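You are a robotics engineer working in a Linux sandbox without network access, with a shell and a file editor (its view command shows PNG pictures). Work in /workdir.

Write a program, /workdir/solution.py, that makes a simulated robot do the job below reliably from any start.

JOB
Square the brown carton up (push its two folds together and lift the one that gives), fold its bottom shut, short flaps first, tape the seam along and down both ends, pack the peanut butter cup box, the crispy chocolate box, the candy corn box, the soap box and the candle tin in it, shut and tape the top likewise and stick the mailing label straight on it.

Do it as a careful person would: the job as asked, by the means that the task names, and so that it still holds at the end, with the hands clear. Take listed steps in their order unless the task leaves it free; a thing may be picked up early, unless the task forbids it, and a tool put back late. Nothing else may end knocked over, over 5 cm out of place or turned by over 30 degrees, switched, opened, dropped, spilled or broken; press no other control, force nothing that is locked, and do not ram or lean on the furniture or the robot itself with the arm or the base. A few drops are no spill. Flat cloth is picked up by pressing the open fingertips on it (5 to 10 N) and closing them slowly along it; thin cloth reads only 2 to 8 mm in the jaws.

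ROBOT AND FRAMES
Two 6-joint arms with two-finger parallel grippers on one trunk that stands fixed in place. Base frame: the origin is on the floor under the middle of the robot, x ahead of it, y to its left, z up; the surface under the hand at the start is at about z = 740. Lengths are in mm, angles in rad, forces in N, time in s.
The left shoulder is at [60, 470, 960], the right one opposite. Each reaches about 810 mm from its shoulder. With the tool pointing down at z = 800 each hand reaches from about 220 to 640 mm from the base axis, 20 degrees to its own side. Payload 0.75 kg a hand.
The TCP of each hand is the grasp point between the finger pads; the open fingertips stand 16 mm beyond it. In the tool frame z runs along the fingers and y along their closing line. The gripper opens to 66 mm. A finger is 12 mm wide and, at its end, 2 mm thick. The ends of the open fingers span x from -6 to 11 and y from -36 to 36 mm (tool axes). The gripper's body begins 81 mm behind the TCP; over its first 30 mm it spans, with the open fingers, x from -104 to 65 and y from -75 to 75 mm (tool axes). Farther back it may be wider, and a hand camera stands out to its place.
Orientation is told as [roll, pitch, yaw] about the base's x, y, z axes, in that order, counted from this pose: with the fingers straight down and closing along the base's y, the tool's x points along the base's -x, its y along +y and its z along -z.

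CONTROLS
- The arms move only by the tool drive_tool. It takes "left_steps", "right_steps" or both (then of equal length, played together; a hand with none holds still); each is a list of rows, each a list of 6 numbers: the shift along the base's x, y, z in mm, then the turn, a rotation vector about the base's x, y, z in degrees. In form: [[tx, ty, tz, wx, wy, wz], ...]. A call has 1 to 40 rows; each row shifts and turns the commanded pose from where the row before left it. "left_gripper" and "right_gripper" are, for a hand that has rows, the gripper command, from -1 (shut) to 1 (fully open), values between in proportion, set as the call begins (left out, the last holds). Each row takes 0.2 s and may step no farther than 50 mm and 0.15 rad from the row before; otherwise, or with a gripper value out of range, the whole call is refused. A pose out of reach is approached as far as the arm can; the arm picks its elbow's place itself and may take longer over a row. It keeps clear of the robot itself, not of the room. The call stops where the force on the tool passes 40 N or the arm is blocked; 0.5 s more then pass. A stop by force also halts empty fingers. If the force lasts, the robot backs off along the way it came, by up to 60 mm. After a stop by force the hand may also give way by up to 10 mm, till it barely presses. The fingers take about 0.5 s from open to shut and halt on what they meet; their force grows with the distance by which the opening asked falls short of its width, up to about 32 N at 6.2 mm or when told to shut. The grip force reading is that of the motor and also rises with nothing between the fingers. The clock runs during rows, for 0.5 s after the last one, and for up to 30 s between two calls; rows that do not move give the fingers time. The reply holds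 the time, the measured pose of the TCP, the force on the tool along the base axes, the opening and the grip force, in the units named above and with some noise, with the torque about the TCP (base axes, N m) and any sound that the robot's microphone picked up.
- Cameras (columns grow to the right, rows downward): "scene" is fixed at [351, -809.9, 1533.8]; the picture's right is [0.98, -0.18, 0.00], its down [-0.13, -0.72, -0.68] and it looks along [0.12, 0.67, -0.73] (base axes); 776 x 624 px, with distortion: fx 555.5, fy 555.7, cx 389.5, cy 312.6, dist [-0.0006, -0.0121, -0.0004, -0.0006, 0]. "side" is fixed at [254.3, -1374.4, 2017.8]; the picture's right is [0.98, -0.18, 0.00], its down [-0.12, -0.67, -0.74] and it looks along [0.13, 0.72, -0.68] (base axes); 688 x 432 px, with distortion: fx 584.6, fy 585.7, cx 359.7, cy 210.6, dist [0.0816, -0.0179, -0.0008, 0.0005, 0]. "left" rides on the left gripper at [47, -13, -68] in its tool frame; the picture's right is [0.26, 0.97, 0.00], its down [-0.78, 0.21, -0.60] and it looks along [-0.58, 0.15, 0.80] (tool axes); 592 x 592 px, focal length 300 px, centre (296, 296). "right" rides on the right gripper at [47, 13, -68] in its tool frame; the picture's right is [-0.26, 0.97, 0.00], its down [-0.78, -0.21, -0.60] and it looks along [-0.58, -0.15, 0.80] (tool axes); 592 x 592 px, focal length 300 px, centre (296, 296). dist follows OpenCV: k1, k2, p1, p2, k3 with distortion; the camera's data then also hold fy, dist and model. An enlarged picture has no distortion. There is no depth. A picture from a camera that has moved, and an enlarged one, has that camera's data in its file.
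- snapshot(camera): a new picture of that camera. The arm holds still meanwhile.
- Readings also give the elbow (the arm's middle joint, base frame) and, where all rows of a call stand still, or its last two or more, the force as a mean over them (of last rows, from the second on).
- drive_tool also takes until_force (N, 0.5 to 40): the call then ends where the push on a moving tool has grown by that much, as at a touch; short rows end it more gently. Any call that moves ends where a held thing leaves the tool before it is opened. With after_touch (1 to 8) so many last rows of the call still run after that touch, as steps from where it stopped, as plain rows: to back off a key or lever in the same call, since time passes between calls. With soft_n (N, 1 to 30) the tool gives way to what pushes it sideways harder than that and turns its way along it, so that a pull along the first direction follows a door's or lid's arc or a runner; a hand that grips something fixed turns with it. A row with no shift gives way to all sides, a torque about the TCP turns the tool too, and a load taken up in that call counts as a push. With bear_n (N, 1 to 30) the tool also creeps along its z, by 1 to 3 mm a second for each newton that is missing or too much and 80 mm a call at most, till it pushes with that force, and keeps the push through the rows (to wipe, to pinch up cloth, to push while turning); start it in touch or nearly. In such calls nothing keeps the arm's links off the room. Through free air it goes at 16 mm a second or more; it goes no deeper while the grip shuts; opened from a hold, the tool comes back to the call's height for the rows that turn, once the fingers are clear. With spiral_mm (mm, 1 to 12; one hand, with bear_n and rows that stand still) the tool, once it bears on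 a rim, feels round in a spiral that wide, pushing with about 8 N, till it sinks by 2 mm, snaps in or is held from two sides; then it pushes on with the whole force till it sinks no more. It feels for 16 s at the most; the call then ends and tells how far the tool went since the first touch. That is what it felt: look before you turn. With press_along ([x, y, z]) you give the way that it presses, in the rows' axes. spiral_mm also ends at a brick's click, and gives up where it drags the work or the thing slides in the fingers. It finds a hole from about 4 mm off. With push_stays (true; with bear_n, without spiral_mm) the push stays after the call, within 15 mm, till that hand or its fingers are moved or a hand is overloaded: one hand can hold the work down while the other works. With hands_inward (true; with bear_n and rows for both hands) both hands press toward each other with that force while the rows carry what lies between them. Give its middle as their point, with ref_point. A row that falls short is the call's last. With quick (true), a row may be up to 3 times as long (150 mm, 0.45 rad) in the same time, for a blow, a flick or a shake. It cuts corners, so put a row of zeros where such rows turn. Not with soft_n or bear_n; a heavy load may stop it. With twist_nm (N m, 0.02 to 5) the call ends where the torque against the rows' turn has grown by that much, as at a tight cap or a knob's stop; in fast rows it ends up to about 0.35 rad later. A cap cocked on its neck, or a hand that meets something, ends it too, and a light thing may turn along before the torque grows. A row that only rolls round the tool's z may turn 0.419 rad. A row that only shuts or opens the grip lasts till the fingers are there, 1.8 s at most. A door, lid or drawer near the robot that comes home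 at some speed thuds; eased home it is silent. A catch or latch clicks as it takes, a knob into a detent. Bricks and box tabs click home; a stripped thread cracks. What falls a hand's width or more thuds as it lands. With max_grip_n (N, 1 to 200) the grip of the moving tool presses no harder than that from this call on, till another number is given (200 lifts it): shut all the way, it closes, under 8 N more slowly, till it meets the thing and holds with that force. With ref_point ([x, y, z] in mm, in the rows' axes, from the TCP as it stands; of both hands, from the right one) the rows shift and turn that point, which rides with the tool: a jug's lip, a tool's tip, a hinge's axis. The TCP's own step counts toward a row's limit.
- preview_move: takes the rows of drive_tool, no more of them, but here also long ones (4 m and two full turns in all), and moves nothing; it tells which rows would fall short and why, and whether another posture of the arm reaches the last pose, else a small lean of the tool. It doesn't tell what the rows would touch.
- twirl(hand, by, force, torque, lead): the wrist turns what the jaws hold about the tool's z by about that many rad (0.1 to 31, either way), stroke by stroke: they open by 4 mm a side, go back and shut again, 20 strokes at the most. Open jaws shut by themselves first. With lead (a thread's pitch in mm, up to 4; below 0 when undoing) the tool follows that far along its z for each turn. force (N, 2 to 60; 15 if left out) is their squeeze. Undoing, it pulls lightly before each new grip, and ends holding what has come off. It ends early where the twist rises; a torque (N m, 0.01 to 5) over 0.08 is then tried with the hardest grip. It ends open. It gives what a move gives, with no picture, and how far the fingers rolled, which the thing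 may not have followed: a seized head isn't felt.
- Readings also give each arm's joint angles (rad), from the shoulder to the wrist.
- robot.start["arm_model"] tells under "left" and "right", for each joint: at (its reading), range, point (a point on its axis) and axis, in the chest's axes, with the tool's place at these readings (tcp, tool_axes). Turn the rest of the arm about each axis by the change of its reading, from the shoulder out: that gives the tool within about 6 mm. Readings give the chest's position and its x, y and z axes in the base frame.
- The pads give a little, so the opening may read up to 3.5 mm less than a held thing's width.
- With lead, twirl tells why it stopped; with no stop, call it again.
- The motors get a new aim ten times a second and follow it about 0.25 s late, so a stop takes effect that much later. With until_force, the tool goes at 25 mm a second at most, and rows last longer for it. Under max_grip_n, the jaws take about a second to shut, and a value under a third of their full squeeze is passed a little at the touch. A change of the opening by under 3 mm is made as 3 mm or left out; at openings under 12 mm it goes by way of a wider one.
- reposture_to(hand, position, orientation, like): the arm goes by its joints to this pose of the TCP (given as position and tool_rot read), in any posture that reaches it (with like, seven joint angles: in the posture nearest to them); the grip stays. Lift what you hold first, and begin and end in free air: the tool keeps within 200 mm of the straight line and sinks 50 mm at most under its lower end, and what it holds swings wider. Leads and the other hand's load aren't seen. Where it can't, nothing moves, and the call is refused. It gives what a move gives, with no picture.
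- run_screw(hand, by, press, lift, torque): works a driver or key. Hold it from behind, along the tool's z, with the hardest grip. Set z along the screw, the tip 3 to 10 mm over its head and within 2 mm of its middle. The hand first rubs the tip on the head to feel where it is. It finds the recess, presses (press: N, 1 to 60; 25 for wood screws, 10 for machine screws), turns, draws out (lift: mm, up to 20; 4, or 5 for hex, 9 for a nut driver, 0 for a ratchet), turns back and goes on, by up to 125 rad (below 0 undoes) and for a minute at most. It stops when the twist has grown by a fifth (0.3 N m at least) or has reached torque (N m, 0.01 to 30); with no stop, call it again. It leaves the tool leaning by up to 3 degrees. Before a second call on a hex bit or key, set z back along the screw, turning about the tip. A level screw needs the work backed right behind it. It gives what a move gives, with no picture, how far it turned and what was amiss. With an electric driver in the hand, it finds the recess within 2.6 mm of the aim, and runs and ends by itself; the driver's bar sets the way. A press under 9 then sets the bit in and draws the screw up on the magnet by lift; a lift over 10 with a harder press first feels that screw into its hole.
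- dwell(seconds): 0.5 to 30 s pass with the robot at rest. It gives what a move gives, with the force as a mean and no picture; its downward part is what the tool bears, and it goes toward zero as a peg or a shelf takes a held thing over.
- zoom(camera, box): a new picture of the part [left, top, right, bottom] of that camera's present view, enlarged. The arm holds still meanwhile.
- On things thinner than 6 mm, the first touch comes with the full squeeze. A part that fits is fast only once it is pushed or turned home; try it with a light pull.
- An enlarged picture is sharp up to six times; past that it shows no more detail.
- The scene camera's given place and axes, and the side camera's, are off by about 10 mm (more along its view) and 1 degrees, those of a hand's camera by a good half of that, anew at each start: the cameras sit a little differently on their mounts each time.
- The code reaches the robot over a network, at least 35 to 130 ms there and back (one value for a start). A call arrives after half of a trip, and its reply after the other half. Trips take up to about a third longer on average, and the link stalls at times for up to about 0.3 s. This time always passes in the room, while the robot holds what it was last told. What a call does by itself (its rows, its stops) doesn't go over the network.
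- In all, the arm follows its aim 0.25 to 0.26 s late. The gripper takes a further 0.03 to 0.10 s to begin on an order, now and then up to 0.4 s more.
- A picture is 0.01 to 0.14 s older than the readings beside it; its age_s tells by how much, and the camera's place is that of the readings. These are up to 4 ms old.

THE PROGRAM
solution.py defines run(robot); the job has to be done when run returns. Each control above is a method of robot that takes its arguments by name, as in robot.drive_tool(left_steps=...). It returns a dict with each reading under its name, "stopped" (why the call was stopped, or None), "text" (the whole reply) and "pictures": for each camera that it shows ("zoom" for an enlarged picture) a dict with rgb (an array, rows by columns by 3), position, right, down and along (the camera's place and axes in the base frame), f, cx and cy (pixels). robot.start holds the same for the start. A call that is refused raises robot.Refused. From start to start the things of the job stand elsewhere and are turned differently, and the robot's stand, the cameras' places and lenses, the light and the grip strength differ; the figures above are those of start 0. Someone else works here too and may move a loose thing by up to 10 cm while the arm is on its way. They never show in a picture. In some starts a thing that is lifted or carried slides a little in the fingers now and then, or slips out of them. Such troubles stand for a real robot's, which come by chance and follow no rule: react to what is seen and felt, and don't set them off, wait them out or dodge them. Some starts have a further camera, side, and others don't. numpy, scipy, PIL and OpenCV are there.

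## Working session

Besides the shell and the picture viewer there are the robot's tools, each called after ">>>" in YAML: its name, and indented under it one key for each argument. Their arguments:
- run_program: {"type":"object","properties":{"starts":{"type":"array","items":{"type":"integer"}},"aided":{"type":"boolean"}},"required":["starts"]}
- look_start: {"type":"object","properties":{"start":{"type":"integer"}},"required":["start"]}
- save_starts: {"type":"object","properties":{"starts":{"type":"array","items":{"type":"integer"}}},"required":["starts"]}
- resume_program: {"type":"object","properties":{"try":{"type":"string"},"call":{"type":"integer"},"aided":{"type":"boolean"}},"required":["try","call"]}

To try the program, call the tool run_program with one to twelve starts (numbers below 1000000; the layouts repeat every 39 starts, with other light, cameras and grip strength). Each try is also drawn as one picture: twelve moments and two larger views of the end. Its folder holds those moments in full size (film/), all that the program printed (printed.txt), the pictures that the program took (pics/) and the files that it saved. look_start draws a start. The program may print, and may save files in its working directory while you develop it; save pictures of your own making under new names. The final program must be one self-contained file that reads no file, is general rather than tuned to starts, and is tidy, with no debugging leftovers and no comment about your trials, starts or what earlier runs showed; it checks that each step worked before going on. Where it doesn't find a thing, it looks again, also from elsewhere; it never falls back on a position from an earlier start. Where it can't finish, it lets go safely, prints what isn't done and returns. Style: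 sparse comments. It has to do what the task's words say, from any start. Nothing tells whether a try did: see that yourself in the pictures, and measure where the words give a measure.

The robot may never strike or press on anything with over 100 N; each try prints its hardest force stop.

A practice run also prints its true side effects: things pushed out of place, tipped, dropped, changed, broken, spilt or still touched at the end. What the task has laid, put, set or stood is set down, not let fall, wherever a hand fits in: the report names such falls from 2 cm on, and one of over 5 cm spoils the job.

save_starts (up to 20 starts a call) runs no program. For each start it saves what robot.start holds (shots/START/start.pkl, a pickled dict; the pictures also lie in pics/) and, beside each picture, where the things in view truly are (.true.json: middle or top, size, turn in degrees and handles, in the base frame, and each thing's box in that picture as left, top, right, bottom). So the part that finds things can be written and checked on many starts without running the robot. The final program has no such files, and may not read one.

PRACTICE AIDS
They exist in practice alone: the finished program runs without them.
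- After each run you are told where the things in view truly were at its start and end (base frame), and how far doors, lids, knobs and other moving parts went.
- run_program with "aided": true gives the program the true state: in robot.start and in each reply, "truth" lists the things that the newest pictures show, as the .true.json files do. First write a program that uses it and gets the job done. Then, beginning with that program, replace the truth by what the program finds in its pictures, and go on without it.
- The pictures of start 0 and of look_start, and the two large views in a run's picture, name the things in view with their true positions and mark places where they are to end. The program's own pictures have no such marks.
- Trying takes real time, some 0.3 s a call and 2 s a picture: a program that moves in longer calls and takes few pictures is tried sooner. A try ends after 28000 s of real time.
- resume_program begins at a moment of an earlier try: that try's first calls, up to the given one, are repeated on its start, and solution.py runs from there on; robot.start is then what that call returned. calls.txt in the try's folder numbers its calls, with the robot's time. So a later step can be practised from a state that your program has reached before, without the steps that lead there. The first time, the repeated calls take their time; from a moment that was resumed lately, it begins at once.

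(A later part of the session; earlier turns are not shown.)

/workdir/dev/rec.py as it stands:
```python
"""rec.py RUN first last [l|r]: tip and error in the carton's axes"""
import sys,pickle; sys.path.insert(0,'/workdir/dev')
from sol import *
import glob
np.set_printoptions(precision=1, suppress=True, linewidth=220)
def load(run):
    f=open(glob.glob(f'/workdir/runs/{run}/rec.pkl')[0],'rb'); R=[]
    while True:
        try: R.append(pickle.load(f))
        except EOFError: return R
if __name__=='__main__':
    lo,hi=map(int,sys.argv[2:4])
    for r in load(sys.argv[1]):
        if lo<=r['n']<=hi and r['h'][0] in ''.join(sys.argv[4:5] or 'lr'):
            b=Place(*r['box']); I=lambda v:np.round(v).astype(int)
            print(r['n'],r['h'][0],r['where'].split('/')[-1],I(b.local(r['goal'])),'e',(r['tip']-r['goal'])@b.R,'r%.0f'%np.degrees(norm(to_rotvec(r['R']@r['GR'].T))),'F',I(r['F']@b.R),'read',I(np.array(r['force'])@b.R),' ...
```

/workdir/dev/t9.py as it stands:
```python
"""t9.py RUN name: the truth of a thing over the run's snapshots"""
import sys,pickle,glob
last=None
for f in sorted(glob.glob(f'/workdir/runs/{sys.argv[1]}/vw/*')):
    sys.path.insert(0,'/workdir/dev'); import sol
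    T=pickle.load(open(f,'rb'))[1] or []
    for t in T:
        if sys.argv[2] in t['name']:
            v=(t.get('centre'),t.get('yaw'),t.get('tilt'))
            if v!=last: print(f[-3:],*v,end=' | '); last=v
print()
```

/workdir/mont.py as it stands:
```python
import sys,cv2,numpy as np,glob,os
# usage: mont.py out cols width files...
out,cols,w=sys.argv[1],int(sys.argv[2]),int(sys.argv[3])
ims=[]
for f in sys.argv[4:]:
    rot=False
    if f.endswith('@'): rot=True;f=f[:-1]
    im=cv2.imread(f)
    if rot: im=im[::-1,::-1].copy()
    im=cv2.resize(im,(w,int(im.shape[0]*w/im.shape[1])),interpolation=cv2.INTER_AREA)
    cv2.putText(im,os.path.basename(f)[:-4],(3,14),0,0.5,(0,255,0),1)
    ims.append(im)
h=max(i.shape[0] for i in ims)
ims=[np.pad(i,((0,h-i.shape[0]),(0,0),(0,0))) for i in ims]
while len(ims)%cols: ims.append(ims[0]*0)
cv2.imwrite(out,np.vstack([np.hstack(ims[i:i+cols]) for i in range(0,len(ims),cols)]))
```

```bash
cd /workdir && cat src/b_rig.py src/c3_models.py src/c1_things.py
```

```text
# ---------------------------------------------------------------- motion

class Arm:
    """Turns true poses into commands, allowing for the joints' offsets, softness and friction."""

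    def __init__(self, hand, reply):
        self.hand = hand
        self.true = Calibration(hand)
        self.point, self.loads = TIP, []
        self.read(reply)
        self.restart()

    def read(self, reply):
        self.angles = np.delete(reply[self.hand + '_joint angles'], 2)
        self.opening = reply[self.hand + '_opening']
        self.reading = Pose(reply[self.hand + '_position'],
                            Rotation.from_euler('xyz', reply[self.hand + '_tool_rot']).as_matrix() @ DOWN)

    def restart(self):
        self.sent, self.goal, self.q = self.reading, self.pose, self.angles + self.true.offsets
        self.lead, self.trim, self.adrift = np.zeros(6), ZERO, True

    def recalibrate(self, true):
        self.q, self.true = self.q + true.offsets - self.true.offsets, true
        self.goal = true.forward(self.q)

    @property
    def pose(self):
        return self.true.forward(self.angles + self.true.offsets)

    @property
    def tip(self):
        return self.pose.at(self.point)

    @property
    def error(self):
        return self.goal.at(self.point) - self.tip

    def command(self, goal, q):
        """The push is cut down where a joint would give so far that the arm counts as blocked."""
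        for share in steps(1, 0.5, 0.04):
            give = deflection(self.hand, q, self.loads + [(-share * goal.F, self.point)])
            ahead = self.lead * (FRICTION + GEAR_LOSS * np.abs(give)) - give
            if np.abs(ahead[:5]).max() < 0.105:
                break
        return forward(self.hand, q + ahead - self.true.offsets)

    def check(self, path):
        q = self.q
        for goal in path:
            q = self.true.inverse(goal, q)
            if joint_room(q) < -0.05 or stretch(self.hand, goal) > REACH + 30:
                raise Trouble(f'the {self.hand} hand cannot reach {goal.p.round()}')

    def row(self, goal):
        q = self.true.inverse(goal + self.trim, self.q)
        self.lead = np.where(np.abs(q - self.q) > 0.0015, np.sign(q - self.q), self.lead)
        self.goal, self.q = goal, q
        command = self.command(goal, q)
        row = np.r_[command.p - self.sent.p, np.degrees(to_rotvec(command.R @ self.sent.R.T))]
        row /= max(1, norm(row[:3]) / 49.5, norm(row[3:]) / 8.5)
        row = np.r_[row[:3].round(1), row[3:].round(2)]
        self.sent = Pose(self.sent.p + row[:3], from_rotvec(np.radians(row[3:])) @ self.sent.R)
        return row.tolist()

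    def between(self, a, b, share):
        R = from_rotvec(to_rotvec(b.R @ a.R.T) * share) @ a.R
        start = a.at(self.point)
        return placed(start + (b.at(self.point) - start) * share, R, a.F + (b.F - a.F) * share, self.point)


def by_hand(make):
    return {h: make(h) for h in HANDS}


class Rig:
    def __init__(self, robot):
        self.robot = robot
        self.arms = by_hand(lambda h: Arm(h, robot.start))
        self.heard = ''

    def call(self, control, **arguments):
        try:
            reply = getattr(self.robot, control)(**arguments)
        except self.robot.Refused as refusal:
            self.halt(refusal)
        if control != 'snapshot':
            for h, arm in self.arms.items():
                arm.read(reply)
                arm.adrift |= f'{h} hand out of reach' in reply['text']
            self.heard += reply.get('heard') or ''
        return reply

    def halt(self, reason):
        for arm in self.arms.values():
            arm.restart()
        raise Trouble(str(reason))

    def drive(self, paths, **options):
        rows = {h + '_steps': [self.arms[h].row(goal) for goal in path] for h, path in paths.items()}
        if stopped := self.call('drive_tool', **rows, **options)['stopped']:
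            self.halt(stopped)

    def move(self, ways, speed=28, turn=6, **options):
        """Straight lines through the poses given for each hand; speed and turn are per row."""
        ways = {h: [self.arms[h].goal] + (way if isinstance(way, list) else [way]) for h, way in ways.items()}
        paths = {h: [] for h in ways}
        for i in range(1, max(map(len, ways.values()))):
            legs = {h: (way[min(i, len(way)) - 1], way[min(i, len(way) - 1)]) for h, way in ways.items()}
            count = int(np.ceil(max(max(norm(b.p - a.p) / speed, norm(b.F - a.F) / 2.5, 0.1,
                                        np.degrees(norm(to_rotvec(b.R @ a.R.T))) / turn) for a, b in legs.values())))
            for h, leg in legs.items():
                paths[h] += [self.arms[h].between(*leg, (k + 1) / count) for k in range(count)]
        for h, path in paths.items():
            self.arms[h].check(path)
        for i in range(0, max(map(len, paths.values())), 40):
            self.drive({h: path[i:i + 40] for h, path in paths.items()}, **options)

    def swing(self, goals, turn=7.5, arch=0, **options):
        """A move by the joints, into the usual wrist posture."""
        spans = {h: (self.arms[h].q, self.arms[h].true.inverse(goal)) for h, goal in goals.items()}
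        shares = steps(0, 1, 0.08 / max(np.abs(b - a).max() + 1e-6 for a, b in spans.values()))[1:]
        for h in goals:
            self.arms[h].trim = ZERO
        self.move({h: [self.arms[h].true.forward(a + (b - a) * s) + arch * sin(180 * s) * Z for s in shares]
                   for h, (a, b) in spans.items()}, 42, turn, **options)

    def reposture(self, hand, goal):
        """A move by the robot's own planner; after it, the commanded pose is known exactly."""
        arm = self.arms[hand]
        q = arm.true.inverse(goal)
        arm.lead, arm.trim = np.zeros(6), ZERO
        command = arm.command(goal, q)
        position, angles = command.p.round(1), Rotation.from_matrix(command.R @ DOWN).as_euler('xyz').round(4)
        reply = self.call('reposture_to', hand=hand, position=position.tolist(), orientation=angles.tolist(),
                          like=np.insert(q - arm.true.offsets, 2, 0).round(3).tolist())
        if reply['stopped']:
            self.halt(reply['stopped'])
        arm.goal, arm.q, arm.adrift = goal, arm.true.inverse(goal, arm.angles), False
        arm.sent = Pose(position, Rotation.from_euler('xyz', angles).as_matrix() @ DOWN)

    def correct(self, hand, axes=np.eye(3), gain=0.7):
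        """Takes a part of the present error along the given axes into the coming rows."""
        arm, axes = self.arms[hand], np.reshape(axes, (-1, 3))
        arm.trim = np.clip(arm.trim + gain * axes.T @ (axes @ arm.error), -20, 20)

    def settle(self, hands, tolerance=2.0, axes=np.eye(3)):
        for _ in range(3):
            off = [h for h in hands if norm(np.reshape(axes, (-1, 3)) @ self.arms[h].error) > tolerance]
            if not off:
                return
            for h in off:
                self.correct(h, axes)
            self.drive({h: [self.arms[h].goal] for h in off})

    def grip(self, hands, opening, rows=2, **options):
        orders = {h + '_gripper': min(1.0, opening / 33 - 1) for h in hands}
        self.drive({h: [self.arms[h].goal] * rows for h in hands}, **orders, **options)

    def wait(self, seconds):
        self.call('dwell', seconds=seconds)


# ---------------------------------------------------------------- models, and how they fit the pictures

class Block:
    def __init__(self, centre, half, axes=np.eye(3)):
        self.centre, self.half, self.axes = vec(*centre), vec(*half), axes

    def edges(self):
        """Points along the edges, each with a second one that gives the direction."""
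        found = []
        for k in np.flatnonzero(self.half > 5):
            along = np.roll(vec(1, 0, 0), k) * self.half
            count = int(np.ceil(self.half[k] / 4))
            line = ((np.arange(count) * 2 + 1) / count - 1)[:, None] * along
            corners = np.roll(vec([0, 1, 1], [0, 1, -1], [0, -1, 1], [0, -1, -1]), k, 1) * self.half
            points = (corners[:, None] + line).reshape(-1, 3)
            found.append(np.stack([points, points + unit(along)], 1))
        return self.centre + np.concatenate(found) @ self.axes.T

    def hides(self, points, eye):
        start, way = (eye - self.centre) @ self.axes, (points - eye) @ self.axes + 1e-9
        a, b = (0.3 - self.half - start) / way, (self.half - 0.3 - start) / way
        enters, leaves = np.minimum(a, b).max(1), np.maximum(a, b).min(1)
        return (enters < leaves) & (enters < 1) & (leaves > 0)

    def top(self, share=0.75):
        """Points spread over the upper face."""
        grid = [(x, y, 1) for x in np.linspace(-share, share, 5) for y in np.linspace(-share, share, 3)]
        return self.centre + (np.array(grid) * self.half) @ self.axes.T


def circle(centre, radius):
    angles = steps(0, 360, 460 / radius)[1:, None] + vec(0, 1)
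    return vec(*centre) + radius * np.stack([cos(angles), sin(angles), 0 * angles], -1)


class Drum(Block):
    def __init__(self, centre, radius, half_height):
        super().__init__(centre, (0.75 * radius, 0.75 * radius, half_height))
        self.radius = radius

    def edges(self):
        return np.concatenate([circle(self.centre + s * self.half * Z, self.radius) for s in (1, -1)])


class Model:
    """A thing's blocks, further edges and coloured spots, in its own axes."""

    def __init__(self, blocks=(), edges=(), **spots):
        self.blocks, self.spots = blocks, spots
        self.edges = np.concatenate([block.edges() for block in blocks] + list(edges))
        self.radius = np.sqrt((self.edges[:, 0, :2] ** 2).sum(1).mean())

    def seen_edges(self, eye):
        hidden = [block.hides(self.edges[:, 0], eye) for block in self.blocks]
        return self.edges[~np.any(hidden + [np.zeros(len(self.edges), bool)], 0)]


def evidence(views, model, places, blur, thin=1):
    """For each place (x, y, yaw): how many of the model's points the pictures bear out, and how many are in view."""
    found, seen = np.zeros((2, len(places)))
    c, s, zero = cos(places[:, 2]), sin(places[:, 2]), np.zeros(len(places))
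    moves = np.array([[c, -s, zero, places[:, 0]], [s, c, zero, places[:, 1]], [zero, zero, zero + 1, zero]])
    for view in views:
        eye = Place(*places.mean(0)).local(view.eye.p)
        camera = np.float32(view.eye.R.T @ (moves.transpose(2, 0, 1) - view.eye.p[:, None] * (0, 0, 0, 1)))

        def pixels(points):
            return view.pixels(*(camera[..., :3] @ np.float32(points.T) + camera[..., 3:]).transpose(1, 0, 2))
        edges = model.seen_edges(eye)[::thin]
        if len(edges):
            at = pixels(edges[:, 0])
            level = int(np.clip(np.log2(blur * view.f / norm(edges[:, 0].mean(0) - eye)) + 0.5, 0, 4))
            found += view.line_at(at, pixels(edges[:, 1]) - at, level).sum(1)
            seen += sample(view.free, at).sum(1)
        for colour, points in model.spots.items():
            weight = max(2, 2 * blur - 2) / thin
            found += weight * view.colour_at(pixels(points), colour).sum(1)
            seen += weight * sample(view.free, pixels(points)).sum(1)
    return found, seen


def merit(views, model, places, blur, thin=1):
    found, seen = evidence(views, model, np.reshape(places, (-1, 3)), blur, thin)
    return found - 0.2 * seen


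def support(views, model, place):
    """The share of the model that the pictures bear out."""
    found, seen = evidence(views, model, place.values[None], 1.5)
    return found[0] / max(seen[0], 0.4 * len(model.edges))


def around(values, reach, turn, step, radius):
    spans = [step * np.arange(-int(r / step), int(r / step) + 1) for r in (reach, reach, np.radians(turn) * radius)]
    return values + np.stack(np.meshgrid(*spans), -1).reshape(-1, 3) * (1, 1, np.degrees(1 / radius))


def refined(views, model, values, step, turning=True):
    while step > 0.4:
        step /= 2
        places = around(values, 2.01 * step, np.degrees(2.01 * step / model.radius) * turning, step, model.radius)
        values = places[merit(views, model, places, max(step, 1)).argmax()]
    return values


def search(views, model, guess, reach, turn, tries=3):
    """The place within reach and turn of the guess that the pictures bear out best."""
    step = np.clip(reach / 4, 4, 10)
    places = around(guess.values, reach, turn, step, model.radius)
    parts = np.array_split(places, len(places) // 3000 + 1)
    merits = np.concatenate([merit(views, model, part, 0.8 * step, 1 + len(model.edges) // 150) for part in parts])
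    results = []
    for _ in range(tries):
        best = places[merits.argmax()]
        results.append(refined(views, model, best, step, turn > 0))
        merits[norm((places - best) * (1, 1, np.radians(model.radius)), axis=1) < 2.5 * step] = -np.inf
    best = Place(*max(results, key=lambda values: merit(views, model, values, 1)[0]))
    slid = np.array([best.moved(*shift).values for d in range(-18, 19) for shift in ((d, 0), (0, d))])
    return Place(*refined(views, model, slid[merit(views, model, slid, 1).argmax()], 1, turn > 0))


def best_value(views, make, place, values, blur):
    """The value for which the model that is made from it fits best."""
    return max(values, key=lambda value: merit(views, make(value), place.values, blur)[0])


def best_pose(views, model, make, values):
    """The values, within 15 of those given, for which the model fits best at the pose that is made from them."""
    offsets = np.array(list(itertools.product(range(-2, 3), repeat=len(values))))
    for step in (4, 2, 1, 0.5):
        values = max(values + step * offsets,
                     key=lambda v: merit([view.within(make(*v)) for view in views], model, ZERO, max(step, 1))[0])
    return values, support([view.within(make(*values)) for view in views], model, Place(0, 0, 0))


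FLAPS = list(itertools.product(('short', 'long'), HANDS))


def carton_model(shape, slant, angles):
    """The twelve plates; the angles are those of the flaps at the upper or the near end."""
    standing, blocks = shape in RIM, []
    turn = np.eye(3) if standing else rot(Y, -90)
    centre = Z * (RIM[shape] - HALF_DEPTH if standing else TABLE + 4 + 85 * sin(slant))
    skew, other_end = vec(sin(slant), -cos(slant), 0), 90 * (shape in ('on its side', 'upright'))
    for kind, hand in FLAPS:
        s = SIDE[hand]
        along, middle, outward, half, hinge = ((Y, 85 * s * skew, s * X, 120, HALF_DEPTH) if kind == 'long' else
                                               (skew, 120 * s * Y, s * cross(Z, skew), 85, HALF_DEPTH - 4))
        middle = middle + SKIN * outward
        plates = [(middle, Z, half, HALF_DEPTH)]
        for end, angle in ((1, angles[kind, hand]), (-1, other_end)):
            way = end * cos(angle) * Z - sin(angle) * outward
            plates.append((middle + end * hinge * Z + FLAP / 2 * way, way, half - 2, FLAP / 2))
        blocks += [Block(centre + turn @ at, (width, length, SKIN), turn @ np.column_stack([along, way, cross(along, way)]))
                   for at, way, width, length in plates]
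    return Model(blocks)


def treat_model(treat, level):
    centre, half = (0, 0, level + treat.height / 2), vec(treat.length, treat.width, treat.height) / 2
    block = Drum(centre, *half[1:]) if treat.length == treat.width else Block(centre, half)
    return Model([block], **{treat.colour: block.top()})


def treat_turn(treat):
    """How far to either side a search has to turn it."""
    return 90 * (treat.length > treat.width)


def board_model(half):
    block = Block((0, 0, BOARD - 3), (*half, 3))
    return Model([block], grey=block.top(0.9))


def label_model():
    label, feeder = Block((0, 0, LABEL_Z), (*vec(*LABEL) / 2, 0.4)), Block((26, 0, 783), (59, 60, 37))
    margin = [(x, y, LABEL_Z) for x in (-20, 10, 40, 70) for y in (-50, 50)] + [(72, 0, LABEL_Z)]
    return Model([label, feeder], white=label.top(), dark=np.array(margin))


def table_edge_model():
    return Model(edges=[Block((0, 0, TABLE), (0, 450, 0)).edges()[::4]])


def gun_model():
    handle, face = Block((-230, 33, GUN_Z), (64, 10, 14)), ROLL_AT + (GUN_Z + 24) * Z
    return Model([handle], [circle(face, ROLL), circle(face, 37.5), circle(face * Z + Z, ROLLER - 0.5)],
                 orange=circle(face, 46)[::2, 0], dark=np.r_[handle.top()[1::3], circle(face, 26)[::2, 0]])


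def held_gun_model():
    blocks = [Drum(ROLL_AT, ROLL, 24), Drum(ZERO, ROLLER, 24), Block((-230, 33, 0), (64, 10, 14))]
    return Model(blocks, [circle(ROLL_AT + 24 * Z, 37.5)], orange=np.r_[tuple(circle(ROLL_AT + z * Z, 50)[::4, 0] for z in (-19, 19))])


def stuck_label_model(z):
    label = Block((0, 0, z), (*vec(*LABEL) / 2, 0.4))
    return Model([label], white=label.top(0.9))


# ---------------------------------------------------------------- the things

TABLE, BOARD = 740, 746
PLATFORM_EDGE, PLATFORM_TOP = 182, 833
TOOL_BOARD, TREAT_BOARD = (165, 140), (160, 100)
HALF_N, HALF_T, HALF_DEPTH, SKIN, FLAP = 86.5, 121.5, 50.5, 2, 86
HALF_FLAT, HALF_OPEN = 205, 137
FOOTPRINT = (HALF_N + SKIN, HALF_T + SKIN)
RIM = {'bottom up': 927, 'upright': 843}
HEIGHT = {'flat': 760, 'tube': 917, 'bottom up': 1013, 'on its side': 917, 'upright': 929}
LYING_Z = 828.5
GUN_Z, ROLLER, ROLL, ROLL_AT = 775, 12.5, 54, vec(-105, 59.5, 0)
LABEL, LABEL_Z = (114, 76), 821

Treat = collections.namedtuple('Treat', 'name length width height colour n t base offset lean')
TREATS = [Treat('peanut butter cup box', 110, 52, 28, 'teal', -33, 32, 0, 0, 0),
          Treat('crispy chocolate box', 105, 50, 26, 'green', 33, 42, 0, 0, 0),
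          Treat('candy corn box', 85, 50, 30, 'yellow', 33, 42, 26, 0, 0),
          Treat('soap box', 75, 50, 30, 'purple', -33, 70, 28, 17, 0),
          Treat('candle tin', 54, 54, 36, 'orange', -33, 0, 28, 0, 8)]


class Place:
    """A spot on the table with a heading. The carton's axes are n (across the seam), t (along it) and z."""

    def __init__(self, x, y, yaw):
        self.c, self.yaw, self.R = vec(x, y, 0), yaw, rot(Z, yaw)
        self.n, self.t = self.R[:, 0], self.R[:, 1]

    def __repr__(self):
        return f'({self.c[0]:.1f}, {self.c[1]:.1f}) turned {self.yaw:.1f}'

    @property
    def values(self):
        return vec(*self.c[:2], self.yaw)

    def at(self, n=0, t=0, z=0):
        return self.c + self.R @ vec(n, t, z)

    def world(self, points):
        return self.c + points @ self.R.T

    def local(self, points):
        return (points - self.c) @ self.R

    def moved(self, n=0, t=0, turn=0):
        return Place(*self.at(n, t)[:2], self.yaw + turn)

    def toward(self, other, share):
        return Place(*(self.values + (other.values - self.values) * share))

    def near(self, other, distance, turn):
        return norm(self.c - other.c) <= distance and abs(wrap(self.yaw - other.yaw)) <= turn

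    def tip(self, p, R, F=ZERO, point=TIP):
        return placed(self.at(*p), self.R @ R, self.R @ F, point)

    def corners(self, half):
        return self.world(vec([1, 1, 0], [-1, 1, 0], [-1, -1, 0], [1, -1, 0]) * vec(*half, 0))

    def gap(self, half, points):
        """How far the points lie outside the rectangle that is centred here; below zero inside."""
        d = np.abs(self.local(points)[..., :2]) - half
        return norm(np.maximum(d, 0), axis=-1) + np.minimum(d.max(-1), 0)


def apart(a, half_a, b, half_b):
    """The gap between two rectangles."""
    return max((np.abs(p.local(q.at())[:2]) - half_p - np.abs(p.R.T @ q.R)[:2, :2] @ half_q).max()
               for p, half_p, q, half_q in ((a, half_a, b, half_b), (b, half_b, a, half_a)))
```

```bash
cd /workdir && ls runs | tail -8 && ./lg 107_start87 | head -70; ./py dev/pv.py 107_start87 | head -30; cat dev/pv.py
```

```text
105_start82
106_start57
107_start41
107_start57
107_start67
107_start68
107_start82
107_start87
-- find the things @0 t=0
  frame (5.9, 0.3) turned 0.2 edge (255.3, 90.3) turned 0.2
-- square the carton up @27 t=56
  [38] flat [396.    8.8   6. ] d[2.3 0.9] -2 sl2  s0.41
  [49] flat [391.6   4.7   6.5] d[-0.   2.5] -0 sl2  s0.40
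  [69] tube [425.4 -27.3   6.4] d[-8.3 -0.6] -0 sl92  s0.53
-- stand it bottom up @69 t=142
-- fold the bottom's short flaps @81 t=176
  [90] bott [383.2   1.8   0.6] d[0.  1.2] 0 sl90 sL93 sR94 s0.38
-- fold the bottom's long flaps @90 t=214
  [101] bott [385.4   3.4   5.3] d[2.2 1.6] 5 sl88 lL54 lR52 s0.44
-- tape the bottom @101 t=248
  PRINT the tape gun does not sit in the hand as it should
-- tape the bottom #1 @145 t=343
  [159] tape gun moved[70.8 -7.6] -3 s0.86 
  grasp 3.3 [1. 0. 0.]
  [227] bott [396.5 -31.9  58.1] d[-1.3  0.3] -0 sl88 lL76 lR69 s0.40
  bare 0
  heard 181:r 182:r 183:r 186:r 187:r 188:r 191:rr 192:rr 193:r 195:r 196:r 197:rr 205:r 207:r 208:r 209:S
-- lay the carton on its side @230 t=520
  [240] bott [382.4   1.9   2.5] d[-2.6  1.9] 2 sl88  s0.36
  [250] on i [427.2  20.1  -0.9] d[2.2 1.8] -1 sl90  s0.29
-- stand it upright @250 t=572
  [263] upri [366.9  17.2   0.9] d[-3.5 -1. ] -1 sl92  s0.42
-- pack the peanut butter cup box @263 t=606
-- pack the crispy chocolate box @289 t=644
-- pack the candy corn box @313 t=683
-- pack the soap box @338 t=722
-- pack the candle tin @363 t=760
-- fold the top's short flaps @388 t=797
  [398] upri [365.   18.4  -0. ] d[-0.3  0. ] -2 sl92 sL58 sR93 s0.40
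-- fold the top's long flaps @398 t=834
  [417] upri [360.7  19.3   1.7] d[-4.3  0.9] 2 sl92 lL52 lR54 s0.45
-- tape the top @417 t=887
  [428] upri [401.5 -23.5  58.4] d[ 2.2 -0.5] 0 sl92  s0.43
  [430] tape gun moved[  2.1 -14.7] -3 s0.84 
  grasp 4.8 [3.5 0.  4. ]
  [501] upri [401.8 -23.   58.3] d[ 0.6 -0. ] -0 sl92 lL88 lR69 s0.37
  bare 0
  heard 454:r 455:r 456:r 459:r 460:r 461:r 464:rr 465:rr 466:r 467:r 468:r 469:rr 479:r 481:r 482:r 483:SrS
-- stick the label on @504 t=1070
  [506] label moved[ 10.5 -12.2] -12 s0.74 err[0.  0.6] 0.2
  hold [-9.2 -7.5  0. ] [-0. -0. -4.]
  [534] label on  moved[-7.5 -2.1] 0 s0.83 err[-0.1 -0.3] 0.1
  PRINT The label is 0.0 degrees off straight.
END DONE @534 t=1134
[4, 5, 7, 8, 10, 11, 13, 14, 16, 17, 19, 20, 22, 23, 26, 27, 37, 38, 48, 49, 68, 69, 80, 81, 89, 90, 100, 101, 111, 112, 114, 116, 126, 127, 144, 145, 156, 157, 159, 161, 165, 173, 174, 226, 227, 229, 230, 239, 240, 249, 250, 262, 263, 265, 269, 284, 288, 289, 291, 295, 308, 312, 313, 315, 319, 333, 337, 338, 340, 344, 358, 362, 363, 365, 370, 383, 387, 388, 397, 398, 416, 417, 427, 428, 430, 434, 444, 445, 500, 501, 503, 504, 506, 517, 518, 533, 534]
"""pv.py RUN cols width call... : montage of the hand pictures of these calls -> v/a.png ; load(run,call) gives a View"""
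import sys,os,pickle,glob,subprocess; sys.path.insert(0,'/workdir/dev')
def files(run):
    d=f'/workdir/runs/{run}'
    P=sorted(p for p in os.listdir(d+'/pics') if p.endswith(('left.png','right.png')) and not p.startswith('000'))
    V=sorted(int(v) for v in os.listdir(d+'/vw'))
    return {v:f'{d}/pics/{p}' for v,p in zip(V,P)}
def load(run,call):
    import sol,cv2
    st,truth,carton,expected,kinds=pickle.load(open(f'/workdir/runs/{run}/vw/{call:03d}','rb'))
    v=sol.View.__new__(sol.View); v.__dict__.update(st); v.rgb=cv2.imread(files(run)[call])[:,:,::-1].copy()
    v.truth,v.carton,v.expected,v.kinds=truth,carton,expected,kinds
    return v
def state(run,call=None):
    S=sorted(int(s) for s in os.listdir(f'/workdir/runs/{run}/st'))
    n=max(s for s in S if call is None or s<=call or s==S[min(1,len(S)-1)])
    return pickle.load(open(f'/workdir/runs/{run}/st/{n}','rb'))
def prepared(run,*calls):
    s=state(run,max(calls)); return [(v:=load(run,c)).prepare(s['fingers'][v.hand],s['wood'][v.hand]) for c in calls]
if __name__=='__main__':
    F=files(sys.argv[1])
    if len(sys.argv)<3: print(list(F))
    else: subprocess.run(['python3','/workdir/mont.py','/workdir/v/a.png',sys.argv[2],sys.argv[3]]+[F[int(c)] for c in sys.argv[4:]])
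```

```bash
cd /workdir && ./py dev/pv.py 107_start87 3 500 114 116 126 127 159 506 && ./py dev/rec.py 107_start87 115 135 r | cut -c1-220
```

```text
115 r reach_for_gun [-265 -197  816] e [-1.7  0.2 -0.6] r0 F [0 0 0] read [1 0 2] o66 
117 r take_gun [-266 -196  796] e [-2.3  0.5 -1.3] r0 F [0 0 0] read [1 0 1] o50 
118 r take_gun [-265 -195  756] e [ 1.1 -1.3  2.7] r1 F [0 0 0] read [-4  4 10] o49 
119 r take_gun [-265 -195  756] e [ 1.8 -1.9  3. ] r1 F [0 0 0] read [-1  1 11] o50 
120 r take_gun [-265 -195  756] e [ 1.9 -2.   3. ] r2 F [0 0 0] read [-1  1 14] o50 
121 r take_gun [-265 -195  756] e [ 1.4 -1.9  2.5] r2 F [0 0 0] read [-1  1 16] o49 
122 r take_gun [-265 -195  756] e [ 1.  -0.3  0.8] r3 F [0 0 0] read [ 1  0 14] o24 
123 r take_gun [-267 -198  907] e [-1.2  3.  -6. ] r0 F [0 0 0] read [ 1  0 -7] o22 
124 r run_tape [ -32 -219 1029] e [ 1.5  0.3 -2.1] r1 F [0 0 0] read [-2  5 -8] o27 
125 r run_tape [  18 -208 1069] e [ 1.4 -0.4 -0.4] r0 F [0 0 0] read [-5  4 -6] o22 
128 r return_gun [-227 -214  968] e [10.4  7.4  4.3] r2 F [0 0 0] read [ 8  0 -2] o23 
129 r return_gun [-268 -199  938] e [28.2 23.6  6. ] r6 F [0 0 0] read [10  8  0] o28 
130 r return_gun [-266 -197  806] e [-1.4 -4.1  2.3] r3 F [0 0 0] read [-1  1  2] o22 
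131 r return_gun [-266 -197  806] e [-1.3 -2.7  1.1] r3 F [0 0 0] read [ 1 -2  3] o22 
132 r return_gun [-266 -197  806] e [-0.9 -2.2  0.4] r4 F [0 0 0] read [ 0 -3  3] o22 
133 r return_gun [-266 -197  806] e [-0.9  0.2 -0.8] r4 F [0 0 0] read [-1 -2  2] o22 
134 r return_gun [-265 -196  758] e [1.9 0.7 3.6] r3 F [0 0 0] read [-4  3  9] o22 
135 r return_gun [-265 -196  758] e [0.9 0.9 1.4] r3 F [0 0 0] read [-1 -1  9] o22 
```

View /workdir/v/a.png

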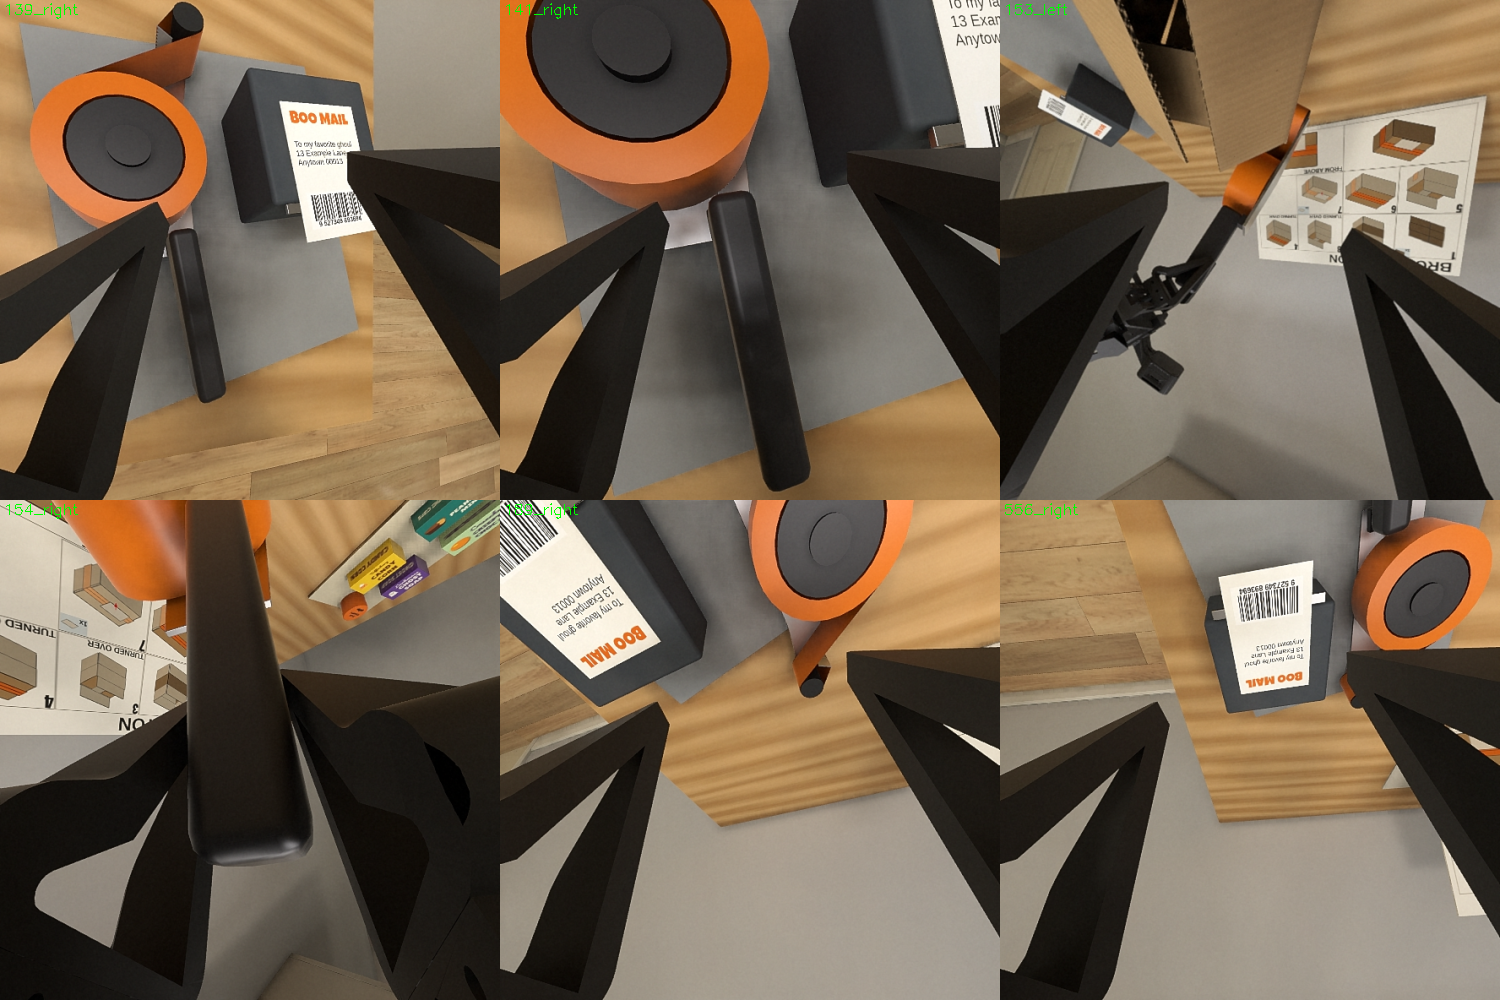

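```bash
cd /workdir && ./py dev/rec.py 107_start87 502 522 r | cut -c1-220; ./py dev/t9.py 107_start87 "tape gun" | cut -c1-200; ./py dev/t9.py 107_start87 "label" | cut -c1-200; ./py dev/pv.py 107_start87 3 500 173 174 503 504 517 534
```

```text
502 r tape [ -68 -204  942] e [-0.6 -2.2 -0.3] r0 F [0 0 0] read [-3  4  0] o66 
505 r seek [-370 -301  992] e [-1.1 -1.6 -2. ] r0 F [0 0 0] read [ 2 -4  1] o66 
507 r approach [-423 -298  932] e [2.6 0.2 4.3] r1 F [0 0 0] read [2 0 1] o51 
508 r approach [-364 -279  924] e [ 0.4 -0.9  3.9] r1 F [0 0 0] read [-1  0  2] o51 
509 r approach [-364 -279  833] e [ 0.7  0.1 -1. ] r0 F [0 0 0] read [-2  1  2] o51 
510 r label [-343 -307  831] e [-0.4  0.9 -1.1] r0 F [0 0 0] read [-2  2  2] o51 
511 r label [-343 -307  831] e [ 1.3 -2.   1.7] r1 F [0 0 0] read [-2  4  7] o0 
512 r label [-335 -318  948] e [-0.2  0.  -3. ] r0 F [0 0 0] read [ 1  1 -3] o0 
513 r label [-40 -16 952] e [0.5 0.3 1. ] r0 F [0 0 0] read [-2  0  0] o0 
514 r label [-40 -16 923] e [ 0.4  0.7 -1.4] r0 F [0 0 0] read [ 0 -1  2] o0 
515 r label [-40 -16 923] e [-0.3  0.9 -2.3] r0 F [0 0 0] read [ 3 -1 -2] o0 
516 r label [-40 -16 923] e [0.3 0.8 0. ] r1 F [0 0 0] read [ 0 -1 -2] o0 
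519 r label [-31 -24 928] e [-0.9 -0.8 -0.7] r0 F [0 0 0] read [ 4 -3 -2] o0 
520 r label [-31 -48 864] e [ 0.7 -1.9  2.4] r0 F [0 0 0] read [-4  3  1] o0 
004 [455.0, -332.0, 775.0] 17.0 0 | 126 [605.0, -104.0, 972.0] 61.0 111 | 159 [525.0, -313.0, 775.0] 14.0 0 | 173 [584.0, -150.0, 1042.0] 55.0 90 | 174 [584.0, -150.0, 1042.0] 56.0 90 | 430 [461.0, -3
004 [502.0, -467.0, 821.0] -73.0 0 | 004 [527.0, -460.0, 783.0] -73.0 0 | 005 [502.0, -467.0, 821.0] -73.0 0 | 005 [527.0, -460.0, 783.0] -73.0 0 | 007 [502.0, -467.0, 821.0] -73.0 0 | 007 [527.0, -46
```

View /workdir/v/a.png

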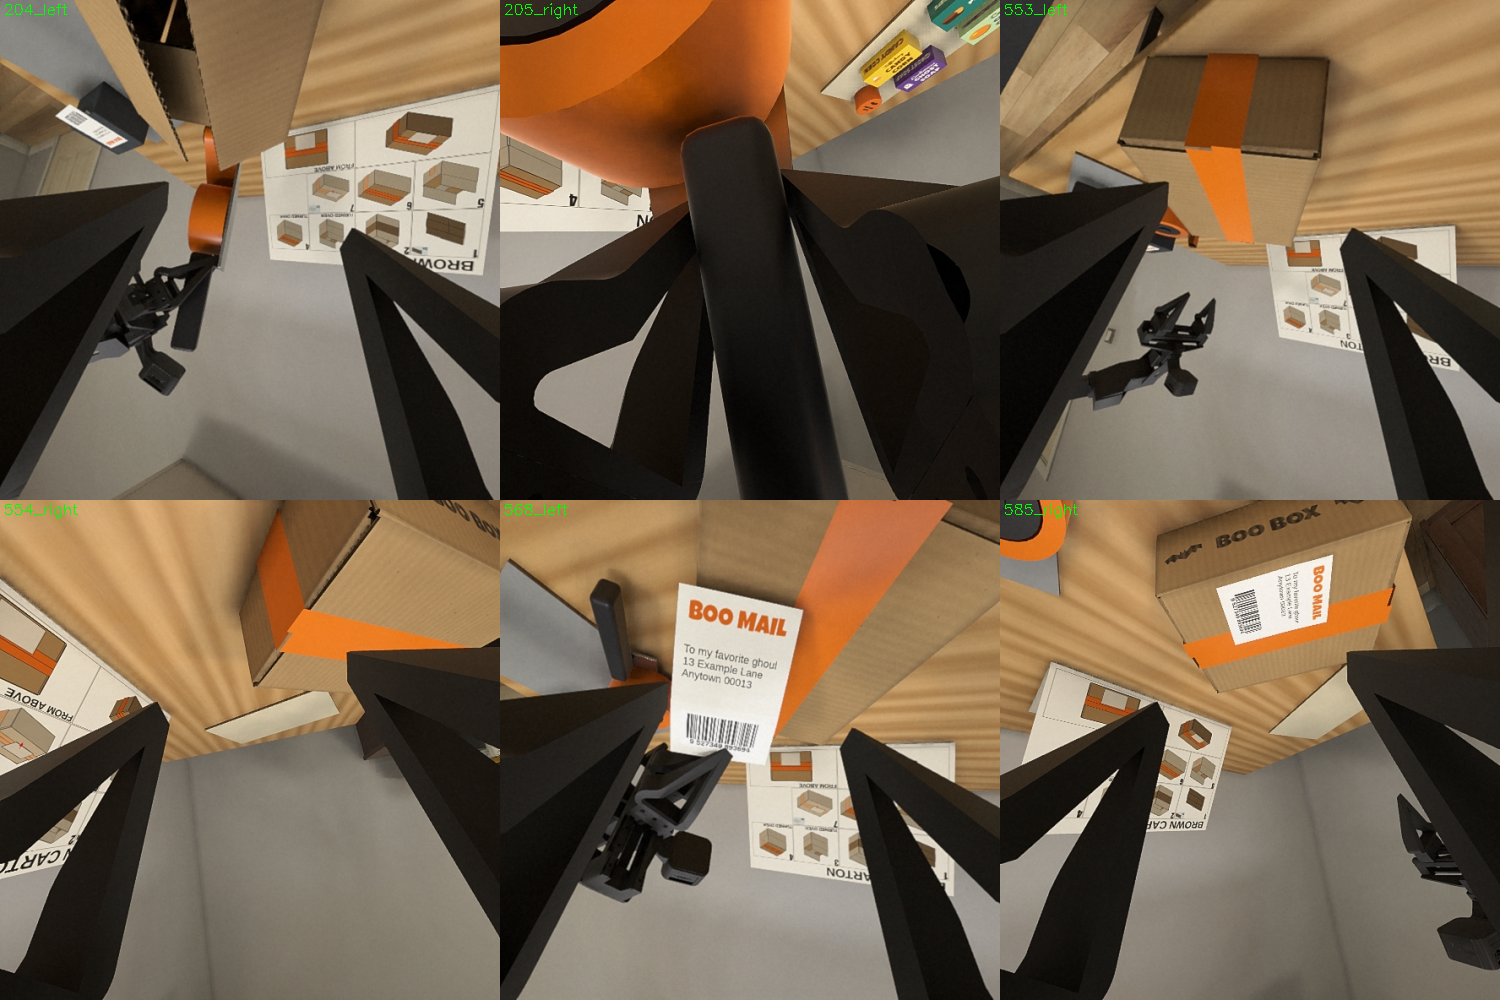

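```bash
cd /workdir && cat dev/t9.py; ./py dev/t9.py 107_start87 "tape gun" | tr '|' '\n'; ls runs/107_start87 runs/107_start87/film; tail -30 runs/107_start87/calls.txt | head -5
```

```text
"""t9.py RUN name: the truth of a thing over the run's snapshots"""
import sys,pickle,glob
last=None
for f in sorted(glob.glob(f'/workdir/runs/{sys.argv[1]}/vw/*')):
    sys.path.insert(0,'/workdir/dev'); import sol
    T=pickle.load(open(f,'rb'))[1] or []
    for t in T:
        if sys.argv[2] in t['name']:
            v=(t.get('centre'),t.get('yaw'),t.get('tilt'))
            if v!=last: print(f[-3:],*v,end=' | '); last=v
print()
004 [455.0, -332.0, 775.0] 17.0 0 
 126 [605.0, -104.0, 972.0] 61.0 111 
 159 [525.0, -313.0, 775.0] 14.0 0 
 173 [584.0, -150.0, 1042.0] 55.0 90 
 174 [584.0, -150.0, 1042.0] 56.0 90 
 430 [461.0, -337.0, 775.0] 13.0 0 
 444 [588.0, -141.0, 1013.0] 66.0 92 
 503 [465.0, -343.0, 775.0] 14.0 0 
 533 [455.0, -277.0, 775.0] -37.0 0 
 
runs/107_start87:
calls.txt
film
film.png
log.txt
pics
printed.txt
rec.pkl
solution.py
st
vw

runs/107_start87/film:
00_0s.png
01_72s.png
02_97s.png
03_155s.png
04_203s.png
05_286s.png
06_362s.png
07_500s.png
08_615s.png
09_850s.png
10_993s.png
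11_1134s.png
505 1074.5 s drive_tool
506 1074.6 s snapshot
507 1083.7 s drive_tool
508 1087.9 s drive_tool
509 1089.5 s drive_tool
```

```bash
cd /workdir && cat dev/t13.py; sed -n 1,200p dev/sim.py
```

```text
import sys; sys.path.insert(0,'/workdir/dev')
from vw import *
import pv
ims=[]
run=sys.argv[1]
for c in map(int,sys.argv[2:]):
    s=pv.state(run,c); V=pv.prepared(run,c); m=gun_model()
    g=true_gun(names(V[0].truth))
    im=V[0].rgb
    if g: q=carry(s['F'],g); im=overlay(V[0],[(m,q)],1,(0,255,0)); print(c,q,f'{support(V,m,q):.2f}',merit(V,m,q.values,1))
    ims.append(cv2.resize(im,(430,430)))
grid(ims,3)
"""kinematic + collision dry run of the job: sim.py [starts]"""
import sys,os; sys.path.insert(0,'/workdir/dev')
from sol import *
import sol, lay, inspect as insp
np.set_printoptions(precision=1, suppress=True, linewidth=220)
def bench(s):
    L=lay.layout(s); lab=Place(*L['label'][:2],L['tyaw']); T={t:Place(*u['centre'][:2],u['yaw']) for t,u in zip(TREATS,L['treats'])}
    return Bench(Place(edge(s),0,0),[(lab.moved(-5,74),TOOL_BOARD),(T[TREATS[0]].moved(-95,-45),TREAT_BOARD)],lab.moved(135,93),lab,T),Place(*L['c'][:2],L['yaw'])
def edge(s):
    import json; return json.load(open('/workdir/dev/edges.json'))[str(s)]
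def boxpts(lo,hi,n=(3,3,2)): return np.array(list(itertools.product(*[np.linspace(a,b,k) for a,b,k in zip(lo,hi,n)])))
BODY=[((-34,-75,-105),(25,75,-79)),((-113,-25,-140),(-60,25,-92)),((25,-12,-96),(65,25,-73)),((-35,-35,-230),(35,35,-100))]
def handpts(o):
    f=[(x,s*(o/2+y),z) for s in(1,-1) for x,y,z in((-1,1.5,16),(9,1.5,16),(-14,12,-20),(17,12,-12),(-27,26,-55),(24,20,-38),(29,26,-52))]
    return np.vstack([f]+[boxpts(*b,(3,5,2) if i==0 else (3,2,3)) for i,b in enumerate(BODY)])
GUN=np.array([ROLL_AT+(54*cos(a),54*sin(a),z) for a in range(0,360,30) for z in(-27,27)]+[(x,y,z) for x in(-294,-230) for y in(23,43) for z in(-15,15)]+[(0,0,-25),(0,0,25),(-12,25,25),(-12,25,-25)])
def depth(P,lo,hi): return np.minimum(P-lo,np.array(hi)-P).min(1).max()
sol.carton_in=lambda v,e,b,k:e; sol.found=lambda v,m,g,*a:g; sol.grasp_in=lambda *a:Grasp(10,vec(5,0,4)); sol.hold_in=lambda *a:Pose(ON_LABEL.p-(8,6,0),ON_LABEL.R); sol.bare_spots=lambda *a:0; sol.print=lambda *a:0
class Mock:
    def __init__(s,n):
        import pickle; s.start=pickle.load(open(f'/workdir/shots/{n}/start.pkl','rb')); s.t=0; s.o=by_hand(lambda h:66); s.calls=0; s.pics=0
class Sim(Job):
    def __init__(s,n):
        s.n=n; super().__init__(Mock(n)); s.issues={}; s.B,s.flat=bench(n); s.target=None; s.notes=[]
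    def where(s): return next(f'{f.function}@{f.lineno}' for f in insp.stack(0) if f.function in vars(Job) and f.function not in('approach','rise','roll','pat','look','lay','face_wall'))+':'+s.carton.shape[:3]
    def issue(s,k,v):
        k=s.w+' '+k; s.issues[k]=max(s.issues.get(k,-1e9),v)
    def call(s,c,**k):
        s.robot.calls+=1; s.robot.t+=k.get('seconds',0); return dict(stopped=None)
    def look(s,hands=HANDS): s.robot.pics+=len(hands); return [type('V',(),dict(tool=None))]*2
    def reposture(s,h,goal,near=None): a=s.arms[h]; a.goal=goal; a.q=a.angles=inverse(h,goal,near); a.sent=a.command(goal,a.q); a.adrift=False
    def survey(s):
        for h in HANDS: s.reposture(h,station(h,0))
        for i in range(len(STATIONS)): s.swing(by_hand(lambda h:station(h,i,int(os.environ.get('ROUND',0)))))
        s.bench=s.B; s.carton=s.expected=s.carton._replace(place=s.flat); s.gun_home,s.spot=s.bench.gun,s.bench.spot_for_bottom(); s.inspect()
    def inspect(s):
        f=insp.stack(0)[1].function
        if f in('twist','slide_flat','tip_over','tip_up'): s.notes.append(f[:5]+str(s.expected.place))
        return Job.inspect(s)
    def pick(s,t): s.target=t; Job.pick(s,t)
    def work_on(s,n,a): a(); return True
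    heard=property(lambda s:'snap'+'rip'*20,lambda s,v:None)
    def drive(s,paths,**k):
        s.w=s.where(); n=len(next(iter(paths.values()))); s.robot.t+=n*.2+.6; s.robot.calls+=1
        for h in paths:
            if h+'_gripper' in k:
                o=(k[h+'_gripper']+1)*33
                if o==0 and 'take_gun' in s.w: o=22
                if o==0 and 'pick' in s.w: o=s.target.width
                s.arms[h].opening=o
        for i in range(n):
            for h in paths:
                a=s.arms[h]; q0=a.q; sent=a.sent; g=paths[h][i]
                q=inverse(h,g,a.q); a.goal,a.q,a.angles=g,q,q
                if np.abs(q-q0).max()>.3: s.issue(h[0]+' jump',np.abs(q-q0).max())
                if joint_room(q)<.08: s.issue(h[0]+f' limit{np.argmin(np.minimum(q-LOWEST,HIGHEST-q))+1}',-joint_room(q))
                if q[4]<.15: s.issue(h[0]+' q5',-q[4])
                if stretch(h,g)>590: s.issue(h[0]+' reach',stretch(h,g))
                M=shoulder_moment(h,q,a.loads)
                if M>1.51: s.issue(h[0]+' M',M*100)
            if s.bench is None: continue
            P={h:a.goal.p+handpts(a.opening)@a.goal.R.T for h,a in s.arms.items()}
            if s.grasp: g=s.arms['right'].goal; P['gun']=g.at(s.grasp.roller)+GUN@(g.R@s.grasp.R).T
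            B=s.bench
            obs=[('platform',Place(0,0,0),(-300,-700,700),(178,700,832)),('feeder',B.label,(-33,-60,740),(85,60,821)),('card',B.edge,(480,-300,740),(670,400,760))]+[('card',B.edge,(480+.36*z,-300,740),(610,400,740+z)) for z in(70,140,200,265)]
            if not s.grasp: obs+=[('roll',B.gun,(-159,36,740),(-59,80,804)),('roll',B.gun,(-131,8,740),(-87,108,804)),('roll',B.gun,(-147,20,740),(-71,96,804)),('handle',B.gun,(-294,23,740),(-167,43,790))]
            obs+=[(t.name[:4],p,(-t.length/2,-t.width/2,740),(t.length/2,t.width/2,746+t.height)) for t,p in B.treats.items() if not(t is s.target and s.w[:4] in('pick','pack','put_','stow'))]
            free=[f.function for f in insp.stack(0)[:6]]
            if 'swing' in free or s.w[:4] in('take','retu','reac','pick','put_','seek'):
                H=s.clear_height()-25; hf={'flat':(137,205),'tube':(137,124),'on its side':(137,124)}.get(s.carton.shape,FOOTPRINT)
                if s.w[:4] not in('insp',) and s.carton.shape!='flat' and len(paths)+(s.w[:4]!='fold')>1: obs.append(('carton',s.box,(-hf[0],-hf[1],740),(*hf,H if not(s.w[:3] in('lab','run','ret','wit')) else s.rim+2)))
            for h,p in P.items():
                if i%2 and i<n-1: continue
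                for name,pl,lo,hi in obs:
                    if name=='carton' and h=='gun' and s.w[:3]=='wit': continue
                    if name in('handle','roll') and s.w[:4] in('take','retu','reac','slid') and h=='right': continue
                    d=depth(pl.local(p),lo,hi)
                    if d>-3: s.issue(f'{h[0]} hits {name}',d)
                if p[:,2].min()<738: s.issue(h[0]+' table',740-p[:,2].min())
                o='left' if h!='left' else 'right'; g=s.arms[o].goal; loc=(p-g.p)@g.R
                d=max(depth(loc,*b) for b in BODY+[((-20,-s.arms[o].opening/2-12,-72),(20,s.arms[o].opening/2+12,10))])
                if d>-8: s.issue(h[0]+' hits other hand',d)
    def settle(s,*a,**k): s.robot.t+=.8; s.robot.calls+=1
if __name__=='__main__':
    import time; tot={}
    for n in [int(a) for a in sys.argv[1:] if a.isdigit()] or range(39):
        t0=time.time(); j=Sim(n)
        assert not j.work()
        if '-v' in sys.argv: print(n,f't={j.robot.t:.0f} calls={j.robot.calls} pics={j.robot.pics} cpu={time.time()-t0:.0f}',j.flat,*[x.replace(' turned','') for x in j.notes])
        for k,v in j.issues.items(): tot.setdefault(k,[]).append((v,n))
    for k,v in sorted(tot.items()): print(k,len(v),' '.join(f'{n}:{x:.3g}' for x,n in sorted(v)[::-1][:7]))
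```

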